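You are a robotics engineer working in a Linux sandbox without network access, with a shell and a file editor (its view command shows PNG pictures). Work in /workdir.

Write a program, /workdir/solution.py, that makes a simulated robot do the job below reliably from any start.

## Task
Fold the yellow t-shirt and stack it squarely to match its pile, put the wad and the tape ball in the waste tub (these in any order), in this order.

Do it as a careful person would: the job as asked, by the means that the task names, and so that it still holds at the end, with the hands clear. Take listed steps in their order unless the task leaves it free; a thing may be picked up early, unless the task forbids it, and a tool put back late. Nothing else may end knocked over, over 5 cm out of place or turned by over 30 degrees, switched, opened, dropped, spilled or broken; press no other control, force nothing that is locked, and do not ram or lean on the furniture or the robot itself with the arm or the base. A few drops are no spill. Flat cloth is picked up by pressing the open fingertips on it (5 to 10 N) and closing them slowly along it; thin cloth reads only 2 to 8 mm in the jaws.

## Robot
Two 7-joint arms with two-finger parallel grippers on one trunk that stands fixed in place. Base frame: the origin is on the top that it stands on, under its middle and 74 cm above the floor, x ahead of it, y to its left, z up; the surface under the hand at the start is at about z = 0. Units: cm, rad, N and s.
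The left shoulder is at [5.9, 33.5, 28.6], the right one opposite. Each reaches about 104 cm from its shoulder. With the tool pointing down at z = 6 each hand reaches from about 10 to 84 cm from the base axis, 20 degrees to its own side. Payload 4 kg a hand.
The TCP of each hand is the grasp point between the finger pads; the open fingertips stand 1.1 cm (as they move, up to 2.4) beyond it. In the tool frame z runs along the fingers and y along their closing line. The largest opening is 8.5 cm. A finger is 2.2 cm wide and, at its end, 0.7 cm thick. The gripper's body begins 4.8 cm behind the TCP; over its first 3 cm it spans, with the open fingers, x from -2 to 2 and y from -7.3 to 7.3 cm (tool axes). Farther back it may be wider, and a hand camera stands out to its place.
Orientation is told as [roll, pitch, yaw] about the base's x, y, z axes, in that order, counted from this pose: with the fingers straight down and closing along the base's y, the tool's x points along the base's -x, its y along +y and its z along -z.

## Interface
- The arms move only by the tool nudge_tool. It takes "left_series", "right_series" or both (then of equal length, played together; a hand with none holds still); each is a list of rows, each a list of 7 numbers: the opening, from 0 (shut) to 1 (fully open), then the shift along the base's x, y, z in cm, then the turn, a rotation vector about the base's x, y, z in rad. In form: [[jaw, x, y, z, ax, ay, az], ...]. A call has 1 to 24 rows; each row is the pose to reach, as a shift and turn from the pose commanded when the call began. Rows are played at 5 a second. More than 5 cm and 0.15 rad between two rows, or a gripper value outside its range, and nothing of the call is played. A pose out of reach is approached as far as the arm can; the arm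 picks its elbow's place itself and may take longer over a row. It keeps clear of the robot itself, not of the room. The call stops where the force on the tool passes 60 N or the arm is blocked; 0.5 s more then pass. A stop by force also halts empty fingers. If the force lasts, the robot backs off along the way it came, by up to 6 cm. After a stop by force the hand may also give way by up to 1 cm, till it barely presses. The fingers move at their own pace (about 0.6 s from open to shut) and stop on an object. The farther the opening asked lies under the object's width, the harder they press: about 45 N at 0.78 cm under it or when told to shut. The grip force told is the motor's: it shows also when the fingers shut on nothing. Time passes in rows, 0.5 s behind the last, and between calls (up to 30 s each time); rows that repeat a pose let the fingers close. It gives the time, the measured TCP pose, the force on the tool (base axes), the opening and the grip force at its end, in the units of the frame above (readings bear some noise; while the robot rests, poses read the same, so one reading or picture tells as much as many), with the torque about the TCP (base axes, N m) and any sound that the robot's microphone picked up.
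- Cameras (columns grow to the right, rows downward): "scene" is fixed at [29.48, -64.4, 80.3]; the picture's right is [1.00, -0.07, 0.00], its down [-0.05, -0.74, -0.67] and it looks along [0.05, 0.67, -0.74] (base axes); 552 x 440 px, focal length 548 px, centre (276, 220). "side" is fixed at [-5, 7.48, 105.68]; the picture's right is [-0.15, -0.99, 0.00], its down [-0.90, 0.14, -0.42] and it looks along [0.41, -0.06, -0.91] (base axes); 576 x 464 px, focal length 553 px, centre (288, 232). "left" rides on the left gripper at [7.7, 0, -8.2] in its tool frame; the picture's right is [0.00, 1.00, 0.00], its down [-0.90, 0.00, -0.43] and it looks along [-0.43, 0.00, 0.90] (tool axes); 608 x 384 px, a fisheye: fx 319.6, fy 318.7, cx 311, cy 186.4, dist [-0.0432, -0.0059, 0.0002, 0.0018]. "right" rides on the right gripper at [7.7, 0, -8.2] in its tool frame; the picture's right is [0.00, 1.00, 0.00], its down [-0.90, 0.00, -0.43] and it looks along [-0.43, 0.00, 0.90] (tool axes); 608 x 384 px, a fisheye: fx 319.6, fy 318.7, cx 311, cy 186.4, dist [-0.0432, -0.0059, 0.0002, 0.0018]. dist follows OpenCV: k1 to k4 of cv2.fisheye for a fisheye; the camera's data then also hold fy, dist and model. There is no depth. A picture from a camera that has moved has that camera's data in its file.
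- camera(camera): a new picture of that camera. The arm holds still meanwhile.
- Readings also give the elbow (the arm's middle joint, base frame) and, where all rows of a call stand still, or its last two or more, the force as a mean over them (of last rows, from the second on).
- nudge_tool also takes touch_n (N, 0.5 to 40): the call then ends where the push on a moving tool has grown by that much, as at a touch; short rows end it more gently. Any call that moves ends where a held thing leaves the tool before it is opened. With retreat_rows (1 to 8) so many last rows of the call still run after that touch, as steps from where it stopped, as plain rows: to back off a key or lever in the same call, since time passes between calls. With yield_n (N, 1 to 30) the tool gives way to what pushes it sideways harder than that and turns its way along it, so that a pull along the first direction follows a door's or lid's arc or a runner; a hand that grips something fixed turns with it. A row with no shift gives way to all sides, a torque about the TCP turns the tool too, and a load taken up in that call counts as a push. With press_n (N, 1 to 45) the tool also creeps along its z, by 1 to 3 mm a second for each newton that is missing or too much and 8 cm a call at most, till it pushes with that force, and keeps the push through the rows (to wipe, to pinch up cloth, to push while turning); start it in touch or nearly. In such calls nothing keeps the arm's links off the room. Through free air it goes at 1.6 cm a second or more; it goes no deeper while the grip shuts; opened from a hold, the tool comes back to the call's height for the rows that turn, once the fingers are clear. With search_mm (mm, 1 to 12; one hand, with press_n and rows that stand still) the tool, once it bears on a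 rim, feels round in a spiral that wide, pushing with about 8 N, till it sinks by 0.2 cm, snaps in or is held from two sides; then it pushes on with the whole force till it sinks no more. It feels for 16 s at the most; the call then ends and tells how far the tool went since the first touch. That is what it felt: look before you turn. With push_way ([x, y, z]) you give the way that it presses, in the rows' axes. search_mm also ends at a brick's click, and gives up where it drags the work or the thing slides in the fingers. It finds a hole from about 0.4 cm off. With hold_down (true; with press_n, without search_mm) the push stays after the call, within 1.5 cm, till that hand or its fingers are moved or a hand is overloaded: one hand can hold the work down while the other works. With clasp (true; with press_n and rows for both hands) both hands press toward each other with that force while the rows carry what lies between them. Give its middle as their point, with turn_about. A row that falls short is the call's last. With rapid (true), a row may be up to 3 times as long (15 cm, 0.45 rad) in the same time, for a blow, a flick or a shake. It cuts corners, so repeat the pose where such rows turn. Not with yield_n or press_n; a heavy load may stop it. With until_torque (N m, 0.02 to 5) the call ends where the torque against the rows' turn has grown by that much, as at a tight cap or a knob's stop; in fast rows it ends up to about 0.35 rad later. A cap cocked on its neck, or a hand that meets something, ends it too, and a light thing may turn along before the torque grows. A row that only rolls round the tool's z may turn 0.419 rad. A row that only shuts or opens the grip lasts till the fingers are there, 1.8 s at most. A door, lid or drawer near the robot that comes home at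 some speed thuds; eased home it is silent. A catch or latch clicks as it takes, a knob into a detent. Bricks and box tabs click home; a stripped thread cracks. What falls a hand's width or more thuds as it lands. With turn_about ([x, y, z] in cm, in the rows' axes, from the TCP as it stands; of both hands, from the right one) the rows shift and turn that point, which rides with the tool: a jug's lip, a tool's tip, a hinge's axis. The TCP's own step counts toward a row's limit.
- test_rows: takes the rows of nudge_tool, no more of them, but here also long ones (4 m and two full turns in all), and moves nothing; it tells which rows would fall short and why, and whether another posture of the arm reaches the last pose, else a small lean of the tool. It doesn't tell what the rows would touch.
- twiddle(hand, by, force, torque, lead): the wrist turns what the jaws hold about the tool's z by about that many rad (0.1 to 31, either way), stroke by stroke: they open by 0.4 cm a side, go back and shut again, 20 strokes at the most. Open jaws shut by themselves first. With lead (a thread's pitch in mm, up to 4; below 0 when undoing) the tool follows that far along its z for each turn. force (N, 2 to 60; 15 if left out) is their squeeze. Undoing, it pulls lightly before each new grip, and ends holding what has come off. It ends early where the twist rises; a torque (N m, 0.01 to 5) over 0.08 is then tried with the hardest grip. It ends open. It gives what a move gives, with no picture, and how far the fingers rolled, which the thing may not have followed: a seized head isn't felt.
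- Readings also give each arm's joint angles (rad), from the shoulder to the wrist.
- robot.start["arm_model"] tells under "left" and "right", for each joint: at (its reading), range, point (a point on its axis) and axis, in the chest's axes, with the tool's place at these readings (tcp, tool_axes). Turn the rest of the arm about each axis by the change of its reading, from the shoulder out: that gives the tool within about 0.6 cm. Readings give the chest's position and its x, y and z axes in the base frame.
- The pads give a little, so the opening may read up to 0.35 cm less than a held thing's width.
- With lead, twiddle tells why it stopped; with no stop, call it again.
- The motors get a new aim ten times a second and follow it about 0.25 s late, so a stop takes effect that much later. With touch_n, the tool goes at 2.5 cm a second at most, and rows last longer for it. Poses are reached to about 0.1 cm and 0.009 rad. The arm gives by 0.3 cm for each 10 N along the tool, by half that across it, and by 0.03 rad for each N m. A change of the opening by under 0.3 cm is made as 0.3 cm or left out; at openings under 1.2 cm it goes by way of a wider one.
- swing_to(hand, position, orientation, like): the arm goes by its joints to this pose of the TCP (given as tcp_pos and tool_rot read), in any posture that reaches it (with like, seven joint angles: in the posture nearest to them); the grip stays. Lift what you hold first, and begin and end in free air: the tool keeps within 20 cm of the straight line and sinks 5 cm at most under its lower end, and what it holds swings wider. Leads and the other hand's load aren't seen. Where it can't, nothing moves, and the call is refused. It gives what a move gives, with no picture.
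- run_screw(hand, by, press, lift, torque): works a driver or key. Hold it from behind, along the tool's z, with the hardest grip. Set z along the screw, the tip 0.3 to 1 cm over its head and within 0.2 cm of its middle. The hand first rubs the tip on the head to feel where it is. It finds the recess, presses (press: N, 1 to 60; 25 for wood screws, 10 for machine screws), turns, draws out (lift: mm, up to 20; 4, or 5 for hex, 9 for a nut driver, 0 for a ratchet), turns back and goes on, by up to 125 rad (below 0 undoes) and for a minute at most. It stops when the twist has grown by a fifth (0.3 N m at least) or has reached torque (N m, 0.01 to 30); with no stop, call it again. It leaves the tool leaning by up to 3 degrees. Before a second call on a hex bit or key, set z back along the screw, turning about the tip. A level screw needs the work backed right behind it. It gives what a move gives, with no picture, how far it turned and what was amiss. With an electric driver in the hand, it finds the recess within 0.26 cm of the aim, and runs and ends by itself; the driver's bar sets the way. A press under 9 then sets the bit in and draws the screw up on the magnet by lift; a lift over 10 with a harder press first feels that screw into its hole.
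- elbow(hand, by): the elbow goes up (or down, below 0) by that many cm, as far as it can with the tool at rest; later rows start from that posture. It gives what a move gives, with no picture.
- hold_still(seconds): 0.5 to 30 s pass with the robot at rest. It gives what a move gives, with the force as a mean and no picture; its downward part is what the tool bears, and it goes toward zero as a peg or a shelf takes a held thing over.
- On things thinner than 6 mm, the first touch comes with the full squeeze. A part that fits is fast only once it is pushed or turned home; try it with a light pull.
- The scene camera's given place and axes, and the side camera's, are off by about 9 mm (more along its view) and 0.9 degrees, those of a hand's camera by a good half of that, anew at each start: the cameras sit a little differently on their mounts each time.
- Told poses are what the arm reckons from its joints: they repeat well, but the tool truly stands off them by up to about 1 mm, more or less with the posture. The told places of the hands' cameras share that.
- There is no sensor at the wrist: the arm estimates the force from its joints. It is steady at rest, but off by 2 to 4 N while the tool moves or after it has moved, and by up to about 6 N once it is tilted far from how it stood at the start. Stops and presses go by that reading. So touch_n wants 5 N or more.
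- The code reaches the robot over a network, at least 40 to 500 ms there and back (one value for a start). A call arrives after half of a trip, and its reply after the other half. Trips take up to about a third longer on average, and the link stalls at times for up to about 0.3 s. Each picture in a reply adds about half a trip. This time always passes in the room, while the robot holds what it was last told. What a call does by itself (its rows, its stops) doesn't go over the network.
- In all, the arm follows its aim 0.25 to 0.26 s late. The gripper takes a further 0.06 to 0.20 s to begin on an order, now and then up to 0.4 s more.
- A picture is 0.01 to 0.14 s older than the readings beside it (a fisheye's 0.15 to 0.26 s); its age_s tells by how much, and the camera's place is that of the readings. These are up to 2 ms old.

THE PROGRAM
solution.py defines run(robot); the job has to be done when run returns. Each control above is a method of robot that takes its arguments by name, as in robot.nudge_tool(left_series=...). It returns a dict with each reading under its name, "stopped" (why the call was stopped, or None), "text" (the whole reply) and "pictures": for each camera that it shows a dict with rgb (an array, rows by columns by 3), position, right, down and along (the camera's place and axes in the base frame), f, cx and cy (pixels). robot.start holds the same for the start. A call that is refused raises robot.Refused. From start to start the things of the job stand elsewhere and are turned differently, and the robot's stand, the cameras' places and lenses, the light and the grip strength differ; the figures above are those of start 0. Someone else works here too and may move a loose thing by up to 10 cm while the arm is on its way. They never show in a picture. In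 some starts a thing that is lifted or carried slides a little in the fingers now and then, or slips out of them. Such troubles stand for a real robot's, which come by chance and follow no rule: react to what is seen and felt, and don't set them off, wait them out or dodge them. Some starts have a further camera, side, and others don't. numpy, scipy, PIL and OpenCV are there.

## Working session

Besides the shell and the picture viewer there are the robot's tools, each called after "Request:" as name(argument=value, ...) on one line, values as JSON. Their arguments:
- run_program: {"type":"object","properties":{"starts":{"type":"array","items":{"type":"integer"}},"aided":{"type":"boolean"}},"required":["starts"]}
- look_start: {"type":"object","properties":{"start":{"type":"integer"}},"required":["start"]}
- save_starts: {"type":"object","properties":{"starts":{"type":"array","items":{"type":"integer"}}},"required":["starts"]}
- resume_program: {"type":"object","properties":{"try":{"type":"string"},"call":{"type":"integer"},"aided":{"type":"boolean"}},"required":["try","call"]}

Start 0 reads:
time_s: 0.0
left_tcp_pos: [40.75, 21.48, 28.01]
left_tool_rot: [0.0, -0.004, 0.002]
left_contact_force: [0.0, 0.0, 0.0]
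left_torque: [0.0, 0.0, 0.0]
left_width: 8.52
left_grasp_force: 0.1
left_joint angles: [-0.182, 0.218, -0.607, 1.747, 0.134, 1.215, 2.677]
left_elbow: [14.52, 35.2, 69.69]
right_tcp_pos: [43.41, -15.28, 29.5]
right_tool_rot: [0.0, -0.002, -0.002]
right_contact_force: [0.0, 0.0, 0.0]
right_torque: [0.0, 0.0, 0.0]
right_width: 8.52
right_grasp_force: 0.1
right_joint angles: [-0.101, 0.36, -0.757, 1.564, 0.253, 1.318, 2.452]
right_elbow: [20.21, -35.19, 68.1]
chest position: [-0.0, 0.0, 28.58]
chest axes: [[1.0, -0.0004, 0.0], [0.0004, 1.0, 0.0], [0.0, 0.0, 1.0]]
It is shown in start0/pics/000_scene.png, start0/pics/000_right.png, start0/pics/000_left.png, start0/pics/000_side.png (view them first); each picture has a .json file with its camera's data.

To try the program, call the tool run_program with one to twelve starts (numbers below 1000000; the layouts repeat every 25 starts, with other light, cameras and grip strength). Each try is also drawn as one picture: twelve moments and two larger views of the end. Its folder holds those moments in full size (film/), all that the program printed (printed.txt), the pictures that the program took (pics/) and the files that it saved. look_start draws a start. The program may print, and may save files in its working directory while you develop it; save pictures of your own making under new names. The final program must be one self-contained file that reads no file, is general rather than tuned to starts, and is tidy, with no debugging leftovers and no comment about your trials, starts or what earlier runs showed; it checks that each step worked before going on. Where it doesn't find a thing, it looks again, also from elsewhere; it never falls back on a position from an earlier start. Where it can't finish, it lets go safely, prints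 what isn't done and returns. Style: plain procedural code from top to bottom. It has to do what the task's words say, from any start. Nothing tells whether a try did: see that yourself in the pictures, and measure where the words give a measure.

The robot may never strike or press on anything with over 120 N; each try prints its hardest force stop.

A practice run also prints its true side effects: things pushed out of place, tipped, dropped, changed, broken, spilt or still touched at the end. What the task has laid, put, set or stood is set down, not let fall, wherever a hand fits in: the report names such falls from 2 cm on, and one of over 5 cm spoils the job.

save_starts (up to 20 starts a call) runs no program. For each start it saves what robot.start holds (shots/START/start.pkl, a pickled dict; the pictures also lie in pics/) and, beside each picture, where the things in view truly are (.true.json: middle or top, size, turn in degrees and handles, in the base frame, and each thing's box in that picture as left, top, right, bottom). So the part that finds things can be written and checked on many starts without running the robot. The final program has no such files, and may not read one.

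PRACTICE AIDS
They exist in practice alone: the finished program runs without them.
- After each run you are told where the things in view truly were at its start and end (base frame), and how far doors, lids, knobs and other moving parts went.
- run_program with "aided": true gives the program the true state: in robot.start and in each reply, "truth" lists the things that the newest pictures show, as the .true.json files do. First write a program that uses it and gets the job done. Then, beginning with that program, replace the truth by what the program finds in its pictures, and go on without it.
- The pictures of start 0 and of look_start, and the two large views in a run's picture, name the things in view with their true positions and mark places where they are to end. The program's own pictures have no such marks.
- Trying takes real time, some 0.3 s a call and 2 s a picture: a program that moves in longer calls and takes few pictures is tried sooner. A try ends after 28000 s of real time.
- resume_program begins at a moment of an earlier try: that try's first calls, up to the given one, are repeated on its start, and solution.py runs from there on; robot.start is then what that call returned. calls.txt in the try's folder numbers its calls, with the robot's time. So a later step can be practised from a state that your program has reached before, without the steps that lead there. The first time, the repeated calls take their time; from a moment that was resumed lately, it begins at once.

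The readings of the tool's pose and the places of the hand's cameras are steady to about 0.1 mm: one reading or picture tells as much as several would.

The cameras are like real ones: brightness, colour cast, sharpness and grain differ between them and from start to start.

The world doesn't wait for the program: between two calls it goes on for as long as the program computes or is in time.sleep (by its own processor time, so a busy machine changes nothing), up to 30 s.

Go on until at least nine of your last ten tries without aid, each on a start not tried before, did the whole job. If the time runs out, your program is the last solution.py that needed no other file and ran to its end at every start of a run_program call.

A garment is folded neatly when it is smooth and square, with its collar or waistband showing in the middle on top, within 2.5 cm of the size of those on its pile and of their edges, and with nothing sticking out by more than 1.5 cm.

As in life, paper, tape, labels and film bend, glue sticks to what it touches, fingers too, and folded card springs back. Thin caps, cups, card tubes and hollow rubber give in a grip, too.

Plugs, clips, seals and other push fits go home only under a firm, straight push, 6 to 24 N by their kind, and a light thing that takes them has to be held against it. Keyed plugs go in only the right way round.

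```bash
cd /workdir && ls -laR . | head -50 && cat start0/pics/*.json; nproc; free -g; python3 --version
```

```text
.:
total 16
drwxr-xr-x  4 agent agent 4096 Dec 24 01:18 .
drwxr-xr-x 22 root  root  4096 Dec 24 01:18 ..
drwxr-xr-x  2 agent agent 4096 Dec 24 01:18 pics
drwxr-xr-x  3 agent agent 4096 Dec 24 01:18 start0

./pics:
total 8
drwxr-xr-x 2 agent agent 4096 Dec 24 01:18 .
drwxr-xr-x 4 agent agent 4096 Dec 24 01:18 ..

./start0:
total 12
drwxr-xr-x 3 agent agent 4096 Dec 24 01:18 .
drwxr-xr-x 4 agent agent 4096 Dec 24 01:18 ..
drwxr-xr-x 2 agent agent 4096 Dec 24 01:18 pics

./start0/pics:
total 1228
drwxr-xr-x 2 agent agent   4096 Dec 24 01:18 .
drwxr-xr-x 3 agent agent   4096 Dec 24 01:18 ..
-rw-r--r-- 1 agent agent    268 Jan  1  1970 000_left.json
-rw-r--r-- 1 agent agent 278981 Jan  1  1970 000_left.png
-rw-r--r-- 1 agent agent    271 Jan  1  1970 000_right.json
-rw-r--r-- 1 agent agent 293026 Jan  1  1970 000_right.png
-rw-r--r-- 1 agent agent    193 Jan  1  1970 000_scene.json
-rw-r--r-- 1 agent agent 293798 Jan  1  1970 000_scene.png
-rw-r--r-- 1 agent agent    195 Jan  1  1970 000_side.json
-rw-r--r-- 1 agent agent 360418 Jan  1  1970 000_side.png
{"position": [32.98, 21.42, 36.19], "right": [-0.001, 1.0, 0.0008], "down": [0.9012, 0.0006, 0.4334], "along": [0.4334, 0.0011, -0.9012], "f": 319.6, "cx": 311.0, "cy": 186.4, "fy": 318.7, "dist": [-0.0432, -0.0059, 0.0002, 0.0018], "model": "fisheye", "age_s": 0.185}{"position": [35.74, -15.28, 37.68], "right": [0.0025, 1.0, 0.0005], "down": [0.9018, -0.0025, 0.4322], "along": [0.4322, -0.0005, -0.9018], "f": 319.6, "cx": 311.0, "cy": 186.4, "fy": 318.7, "dist": [-0.0432, -0.0059, 0.0002, 0.0018], "model": "fisheye", "age_s": 0.196}{"position": [29.48, -64.4, 80.3], "right": [0.9974, -0.0722, 0.0], "down": [-0.0537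, -0.7415, -0.6688], "along": [0.0483, 0.667, -0.7435], "f": 548.2, "cx": 276.0, "cy": 220.0, "age_s": 0.038}{"position": [-5.0, 7.48, 105.68], "right": [-0.1516, -0.9884, 0.0], "down": [-0.8986, 0.1378, -0.4166], "along": [0.4118, -0.0632, -0.9091], "f": 553.1, "cx": 288.0, "cy": 232.0, "age_s": 0.019}2
               total        used        free      shared  buff/cache   available
Mem:               3           0           3           0           0           3
Swap:              0           0           0
Python 3.13.15
```

View /workdir/start0/pics/000_scene.png

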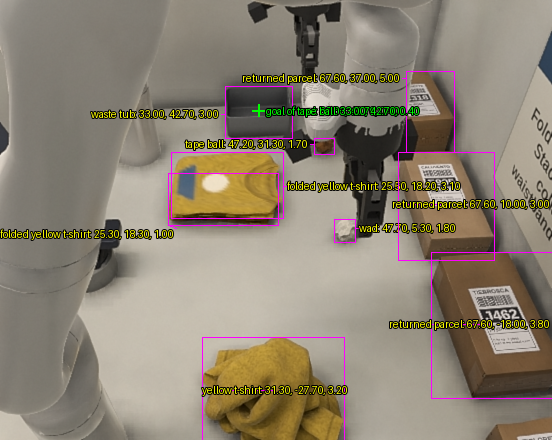

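View /workdir/start0/pics/000_side.png

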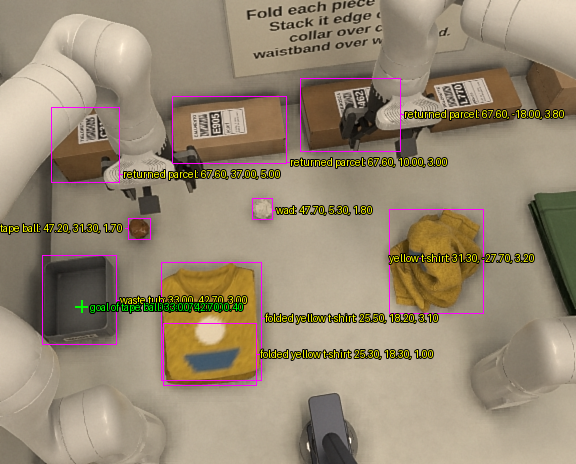

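View /workdir/start0/pics/000_left.png

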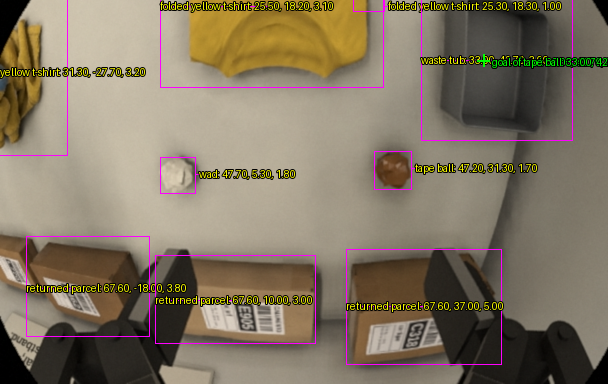

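View /workdir/start0/pics/000_right.png

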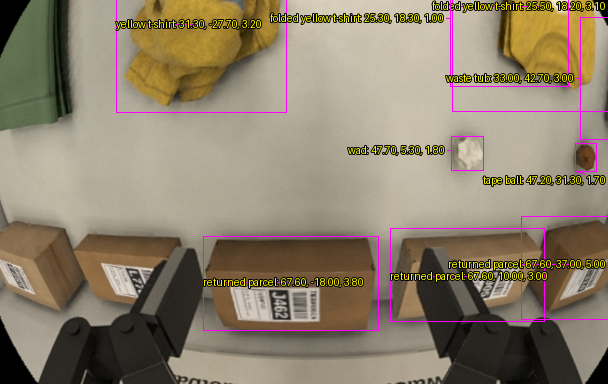

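Request:
save_starts(starts=[0,1,2,3,4,5,6,7,8,9,10,11,12,13,14,15,16,17,18,19])

```text
shots/0: start.pkl, pics/000_scene.true.json, pics/000_right.true.json, pics/000_left.true.json, pics/000_side.true.json
shots/1: start.pkl, pics/000_scene.true.json, pics/000_right.true.json, pics/000_left.true.json, pics/000_side.true.json
shots/2: start.pkl, pics/000_scene.true.json, pics/000_right.true.json, pics/000_left.true.json, pics/000_side.true.json
shots/3: start.pkl, pics/000_scene.true.json, pics/000_right.true.json, pics/000_left.true.json, pics/000_side.true.json
shots/4: start.pkl, pics/000_scene.true.json, pics/000_right.true.json, pics/000_left.true.json, pics/000_side.true.json
shots/5: start.pkl, pics/000_scene.true.json, pics/000_right.true.json, pics/000_left.true.json, pics/000_side.true.json
shots/6: start.pkl, pics/000_scene.true.json, pics/000_right.true.json, pics/000_left.true.json, pics/000_side.true.json
shots/7: start.pkl, pics/000_scene.true.json, pics/000_right.true.json, pics/000_left.true.json, pics/000_side.true.json
shots/8: start.pkl, pics/000_scene.true.json, pics/000_right.true.json, pics/000_left.true.json, pics/000_side.true.json
shots/9: start.pkl, pics/000_scene.true.json, pics/000_right.true.json, pics/000_left.true.json, pics/000_side.true.json
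shots/10: start.pkl, pics/000_scene.true.json, pics/000_right.true.json, pics/000_left.true.json, pics/000_side.true.json
shots/11: start.pkl, pics/000_scene.true.json, pics/000_right.true.json, pics/000_left.true.json, pics/000_side.true.json
shots/12: start.pkl, pics/000_scene.true.json, pics/000_right.true.json, pics/000_left.true.json, pics/000_side.true.json
shots/13: start.pkl, pics/000_scene.true.json, pics/000_right.true.json, pics/000_left.true.json, pics/000_side.true.json
shots/14: start.pkl, pics/000_scene.true.json, pics/000_right.true.json, pics/000_left.true.json, pics/000_side.true.json
shots/15: start.pkl, pics/000_scene.true.json, pics/000_right.true.json, pics/000_left.true.json, pics/000_side.true.json
shots/16: start.pkl, pics/000_scene.true.json, pics/000_right.true.json, pics/000_left.true.json, pics/000_side.true.json
shots/17: start.pkl, pics/000_scene.true.json, pics/000_right.true.json, pics/000_left.true.json, pics/000_side.true.json
shots/18: start.pkl, pics/000_scene.true.json, pics/000_right.true.json, pics/000_left.true.json, pics/000_side.true.json
shots/19: start.pkl, pics/000_scene.true.json, pics/000_right.true.json, pics/000_left.true.json, pics/000_side.true.json
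```

Request:
save_starts(starts=[20,21,22,23,24,25,26,27,28,29,30,31,32,33,34,35,36,37,38,39])

```text
shots/20: start.pkl, pics/000_scene.true.json, pics/000_right.true.json, pics/000_left.true.json, pics/000_side.true.json
shots/21: start.pkl, pics/000_scene.true.json, pics/000_right.true.json, pics/000_left.true.json, pics/000_side.true.json
shots/22: start.pkl, pics/000_scene.true.json, pics/000_right.true.json, pics/000_left.true.json, pics/000_side.true.json
shots/23: start.pkl, pics/000_scene.true.json, pics/000_right.true.json, pics/000_left.true.json, pics/000_side.true.json
shots/24: start.pkl, pics/000_scene.true.json, pics/000_right.true.json, pics/000_left.true.json, pics/000_side.true.json
shots/25: start.pkl, pics/000_scene.true.json, pics/000_right.true.json, pics/000_left.true.json, pics/000_side.true.json
shots/26: start.pkl, pics/000_scene.true.json, pics/000_right.true.json, pics/000_left.true.json, pics/000_side.true.json
shots/27: start.pkl, pics/000_scene.true.json, pics/000_right.true.json, pics/000_left.true.json, pics/000_side.true.json
shots/28: start.pkl, pics/000_scene.true.json, pics/000_right.true.json, pics/000_left.true.json, pics/000_side.true.json
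shots/29: start.pkl, pics/000_scene.true.json, pics/000_right.true.json, pics/000_left.true.json, pics/000_side.true.json
shots/30: start.pkl, pics/000_scene.true.json, pics/000_right.true.json, pics/000_left.true.json, pics/000_side.true.json
shots/31: start.pkl, pics/000_scene.true.json, pics/000_right.true.json, pics/000_left.true.json, pics/000_side.true.json
shots/32: start.pkl, pics/000_scene.true.json, pics/000_right.true.json, pics/000_left.true.json, pics/000_side.true.json
shots/33: start.pkl, pics/000_scene.true.json, pics/000_right.true.json, pics/000_left.true.json, pics/000_side.true.json
shots/34: start.pkl, pics/000_scene.true.json, pics/000_right.true.json, pics/000_left.true.json, pics/000_side.true.json
shots/35: start.pkl, pics/000_scene.true.json, pics/000_right.true.json, pics/000_left.true.json, pics/000_side.true.json
shots/36: start.pkl, pics/000_scene.true.json, pics/000_right.true.json, pics/000_left.true.json, pics/000_side.true.json
shots/37: start.pkl, pics/000_scene.true.json, pics/000_right.true.json, pics/000_left.true.json, pics/000_side.true.json
shots/38: start.pkl, pics/000_scene.true.json, pics/000_right.true.json, pics/000_left.true.json, pics/000_side.true.json
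shots/39: start.pkl, pics/000_scene.true.json, pics/000_right.true.json, pics/000_left.true.json, pics/000_side.true.json
```

```bash
cd /workdir && ls shots/0 shots/0/pics; cat shots/0/pics/000_side.true.json; echo; python3 -c "
import pickle
d=pickle.load(open('shots/0/start.pkl','rb'))
for k,v in d.items():
    if k=='pictures':
        for c,p in v.items(): print(c,{a:(b.shape if hasattr(b,'shape') else b) for a,b in p.items()})
    else: print(k,':',v)
"; pip list 2>/dev/null; which gcc g++ cc clang rustc
```

```text
shots/0:
pics
start.pkl

shots/0/pics:
000_left.json
000_left.png
000_left.true.json
000_right.json
000_right.png
000_right.true.json
000_scene.json
000_scene.png
000_scene.true.json
000_side.json
000_side.png
000_side.true.json
{"time_s": 0.0, "things": [{"name": "yellow t-shirt", "centre": [31.3, -27.7, 3.2], "corners": [[36.9, -39.1, 0.8], [41.5, -31.4, 0.2], [23.6, -18.2, 0.4], [20.9, -23.3, 0.4]], "top_z": 11.1, "own_corners": [[23.4, -28.6, 0.1], [30.6, -27.4, 0.1], [36.9, -37.2, 0.1], [25.3, -20.4, 0.1]], "lies_open": 0.2, "neck": [39.8, -29.4, 0.5], "box": [389, 209, 483, 313]}, {"name": "wad", "centre": [47.7, 5.3, 1.8], "size": [4.3, 4.2, 3.6], "yaw": 180.0, "tilt": 0, "foot_top_z": [0.0, 3.6], "box": [252, 198, 272, 219]}, {"name": "waste tub", "top": [33.0, 42.7, 0.4], "size": [11.0, 14.0], "yaw": -90.0}, {"name": "tape ball", "centre": [47.2, 31.3, 1.7], "size": [4.4, 4.6, 3.5], "yaw": 174.0, "tilt": 0, "foot_top_z": [0.0, 3.5], "box": [128, 218, 150, 239]}, {"name": "folded yellow t-shirt", "centre": [25.5, 18.2, 3.1], "size": [18.9, 22.9, 2.1], "yaw": -92.0, "tilt": 0, "foot_top_z": [2.1, 4.2], "box": [161, 262, 261, 380]}, {"name": "folded yellow t-shirt", "centre": [25.3, 18.3, 1.0], "size": [18.9, 22.9, 2.1], "yaw": -95.0, "tilt": 0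, "foot_top_z": [-0.2, 2.2], "box": [163, 323, 256, 385]}, {"name": "waste tub", "centre": [33.0, 42.7, 3.0], "size": [12.0, 15.0, 6.0], "yaw": -90.0, "tilt": 0, "foot_top_z": [0.0, 6.0], "box": [42, 255, 116, 344]}, {"name": "returned parcel", "centre": [67.6, -18.0, 3.8], "size": [22.0, 12.0, 7.5], "yaw": -89.0, "tilt": 0, "foot_top_z": [0.0, 7.5], "box": [300, 78, 400, 151]}, {"name": "returned parcel", "centre": [67.6, 10.0, 3.0], "size": [24.0, 11.5, 6.0], "yaw": -91.0, "tilt": 0, "foot_top_z": [0.0, 6.0], "box": [172, 96, 286, 163]}, {"name": "returned parcel", "centre": [67.6, 37.0, 5.0], "size": [19.0, 12.0, 10.0], "yaw": -88.0, "tilt": 0, "foot_top_z": [0.0, 10.0], "box": [51, 107, 119, 182]}]}
stopped : None
text : time_s: 0.0
left_tcp_pos: [40.75, 21.48, 28.01]
left_tool_rot: [0.0, -0.004, 0.002]
left_contact_force: [0.0, 0.0, 0.0]
left_torque: [0.0, 0.0, 0.0]
left_width: 8.52
left_grasp_force: 0.1
left_joint angles: [-0.182, 0.218, -0.607, 1.747, 0.134, 1.215, 2.677]
left_elbow: [14.52, 35.2, 69.69]
right_tcp_pos: [43.41, -15.28, 29.5]
right_tool_rot: [0.0, -0.002, -0.002]
right_contact_force: [0.0, 0.0, 0.0]
right_torque: [0.0, 0.0, 0.0]
right_width: 8.52
right_grasp_force: 0.1
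right_joint angles: [-0.101, 0.36, -0.757, 1.564, 0.253, 1.318, 2.452]
right_elbow: [20.21, -35.19, 68.1]
chest position: [-0.0, 0.0, 28.58]
chest axes: [[1.0, -0.0004, 0.0], [0.0004, 1.0, 0.0], [0.0, 0.0, 1.0]]
time_s : 0.0
left_tcp_pos : [40.75, 21.48, 28.01]
left_tool_rot : [0.0, -0.004, 0.002]
left_contact_force : [0.0, 0.0, 0.0]
left_torque : [0.0, 0.0, 0.0]
left_width : 8.52
left_grasp_force : 0.1
left_joint angles : [-0.182, 0.218, -0.607, 1.747, 0.134, 1.215, 2.677]
left_elbow : [14.52, 35.2, 69.69]
right_tcp_pos : [43.41, -15.28, 29.5]
right_tool_rot : [0.0, -0.002, -0.002]
right_contact_force : [0.0, 0.0, 0.0]
right_torque : [0.0, 0.0, 0.0]
right_width : 8.52
right_grasp_force : 0.1
right_joint angles : [-0.101, 0.36, -0.757, 1.564, 0.253, 1.318, 2.452]
right_elbow : [20.21, -35.19, 68.1]
chest position : [-0.0, 0.0, 28.58]
chest axes : [[1.0, -0.0004, 0.0], [0.0004, 1.0, 0.0], [0.0, 0.0, 1.0]]
scene {'position': (3,), 'right': (3,), 'down': (3,), 'along': (3,), 'f': 548.2, 'cx': 276.0, 'cy': 220.0, 'age_s': 0.038, 'rgb': (440, 552, 3)}
right {'position': (3,), 'right': (3,), 'down': (3,), 'along': (3,), 'f': 319.6, 'cx': 311.0, 'cy': 186.4, 'fy': 318.7, 'dist': (4,), 'model': 'fisheye', 'age_s': 0.196, 'rgb': (384, 608, 3)}
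left {'position': (3,), 'right': (3,), 'down': (3,), 'along': (3,), 'f': 319.6, 'cx': 311.0, 'cy': 186.4, 'fy': 318.7, 'dist': (4,), 'model': 'fisheye', 'age_s': 0.185, 'rgb': (384, 608, 3)}
side {'position': (3,), 'right': (3,), 'down': (3,), 'along': (3,), 'f': 553.1, 'cx': 288.0, 'cy': 232.0, 'age_s': 0.019, 'rgb': (464, 576, 3)}
arm_model : {'left': {'at': [-0.18117, 0.21799, -0.6072, 1.74638, 0.13387, 1.21562, 2.67786], 'range': [[-3.05433, 3.05433], [-2.19911, 2.19911], [-3.05433, 3.05433], [0.03491, 2.53073], [-3.05433, 3.05433], [-2.04204, 2.04204], [-3.05433, 3.05433]], 'point': [[6.0, 33.0, -12.83], [5.9, 33.53, 0.0], [10.26, 34.98, 20.54], [14.48, 35.22, 41.16], [31.75, 25.94, 34.04], [40.65, 21.5, 30.38], [40.69, 21.5, 13.64]], 'axis': [[0.0, 0.0, -1.0], [-0.1801, 0.9836, 0.0], [0.2127, 0.039, 0.9763], [0.4001, 0.9081, -0.1234], [0.8406, -0.4173, -0.3454], [0.4453, 0.8954, 0.0019], [0.0032, 0.0006, -1.0]], 'slides': [False, False, False, False, False, False, False], 'tcp': [40.74, 21.51, -0.57], 'tool_axes': [[-1.0, -0.0022, -0.0032], [-0.0022, 1.0, 0.0006], [0.0032, 0.0006, -1.0]]}, 'right': {'at': [-0.10036, 0.35867, -0.7573, 1.56399, 0.25237, 1.31755, 2.45236], 'range': [[-3.05433, 3.05433], [-2.19911, 2.19911], [-3.05433, 3.05433], [0.03491, 2.53073], [-3.05433, 3.05433], [-2.04204, 2.04204], [-3.05433, 3.05433]], 'point': [[6.0, -33.0, -12.83], [5.95, -33.53, 0.0], [13.23, -34.91, 19.7], [20.22, -35.15, 39.55], [35.45, -21.83, 34.52], [43.37, -15.3, 31.89], [43.39, -15.28, 15.14]], 'axis': [[0.0, 0.0, 1.0], [0.1003, 0.995, 0.0], [-0.3493, 0.0352, -0.9363], [-0.5671, 0.7876, 0.2412], [-0.7483, -0.615, 0.2488], [-0.6351, 0.7725, -0.0007], [-0.0019, -0.0006, 1.0]], 'slides': [False, False, False, False, False, False, False], 'tcp': [43.42, -15.27, 0.94], 'tool_axes':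 [[-1.0, 0.0012, -0.0019], [0.0012, 1.0, 0.0006], [0.0019, 0.0006, -1.0]]}}which: no gcc in (/usr/local/sbin:/usr/local/bin:/usr/sbin:/usr/bin:/sbin:/bin)
which: no g++ in (/usr/local/sbin:/usr/local/bin:/usr/sbin:/usr/bin:/sbin:/bin)
which: no cc in (/usr/local/sbin:/usr/local/bin:/usr/sbin:/usr/bin:/sbin:/bin)
which: no clang in (/usr/local/sbin:/usr/local/bin:/usr/sbin:/usr/bin:/sbin:/bin)
which: no rustc in (/usr/local/sbin:/usr/local/bin:/usr/sbin:/usr/bin:/sbin:/bin)
```

```bash
cd /workdir && mkdir -p v && cat > mont.py <<'E'
import sys,cv2,numpy as np
def mont(ims,cols,scale=1.0,labels=None):
    ims=[cv2.resize(i,None,fx=scale,fy=scale,interpolation=cv2.INTER_AREA if scale<1 else cv2.INTER_CUBIC) for i in ims]
    h=max(i.shape[0] for i in ims);w=max(i.shape[1] for i in ims)
    rows=(len(ims)+cols-1)//cols
    o=np.zeros((rows*h,cols*w,3),np.uint8)
    for k,i in enumerate(ims):
        if i.ndim==2:i=cv2.cvtColor(i,cv2.COLOR_GRAY2BGR)
        i=i.copy()
        if labels: cv2.putText(i,str(labels[k]),(4,16),0,0.55,(0,0,255),2)
        o[k//cols*h:k//cols*h+i.shape[0],k%cols*w:k%cols*w+i.shape[1]]=i
    return o
if __name__=='__main__':
    out,cols,sc=sys.argv[1],int(sys.argv[2]),float(sys.argv[3])
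    fs=sys.argv[4:]
    cv2.imwrite(out,mont([cv2.imread(f) for f in fs],cols,sc,[f[-28:] for f in fs]))
E
python3 -c "
from mont import *
for a,b in((0,12),(12,25)):
  cv2.imwrite(f'v/side{a}.png',mont([cv2.imread(f'shots/{i}/pics/000_side.png') for i in range(a,b)],4,0.8,list(range(a,b))))
"
```

```text
(no output)
```

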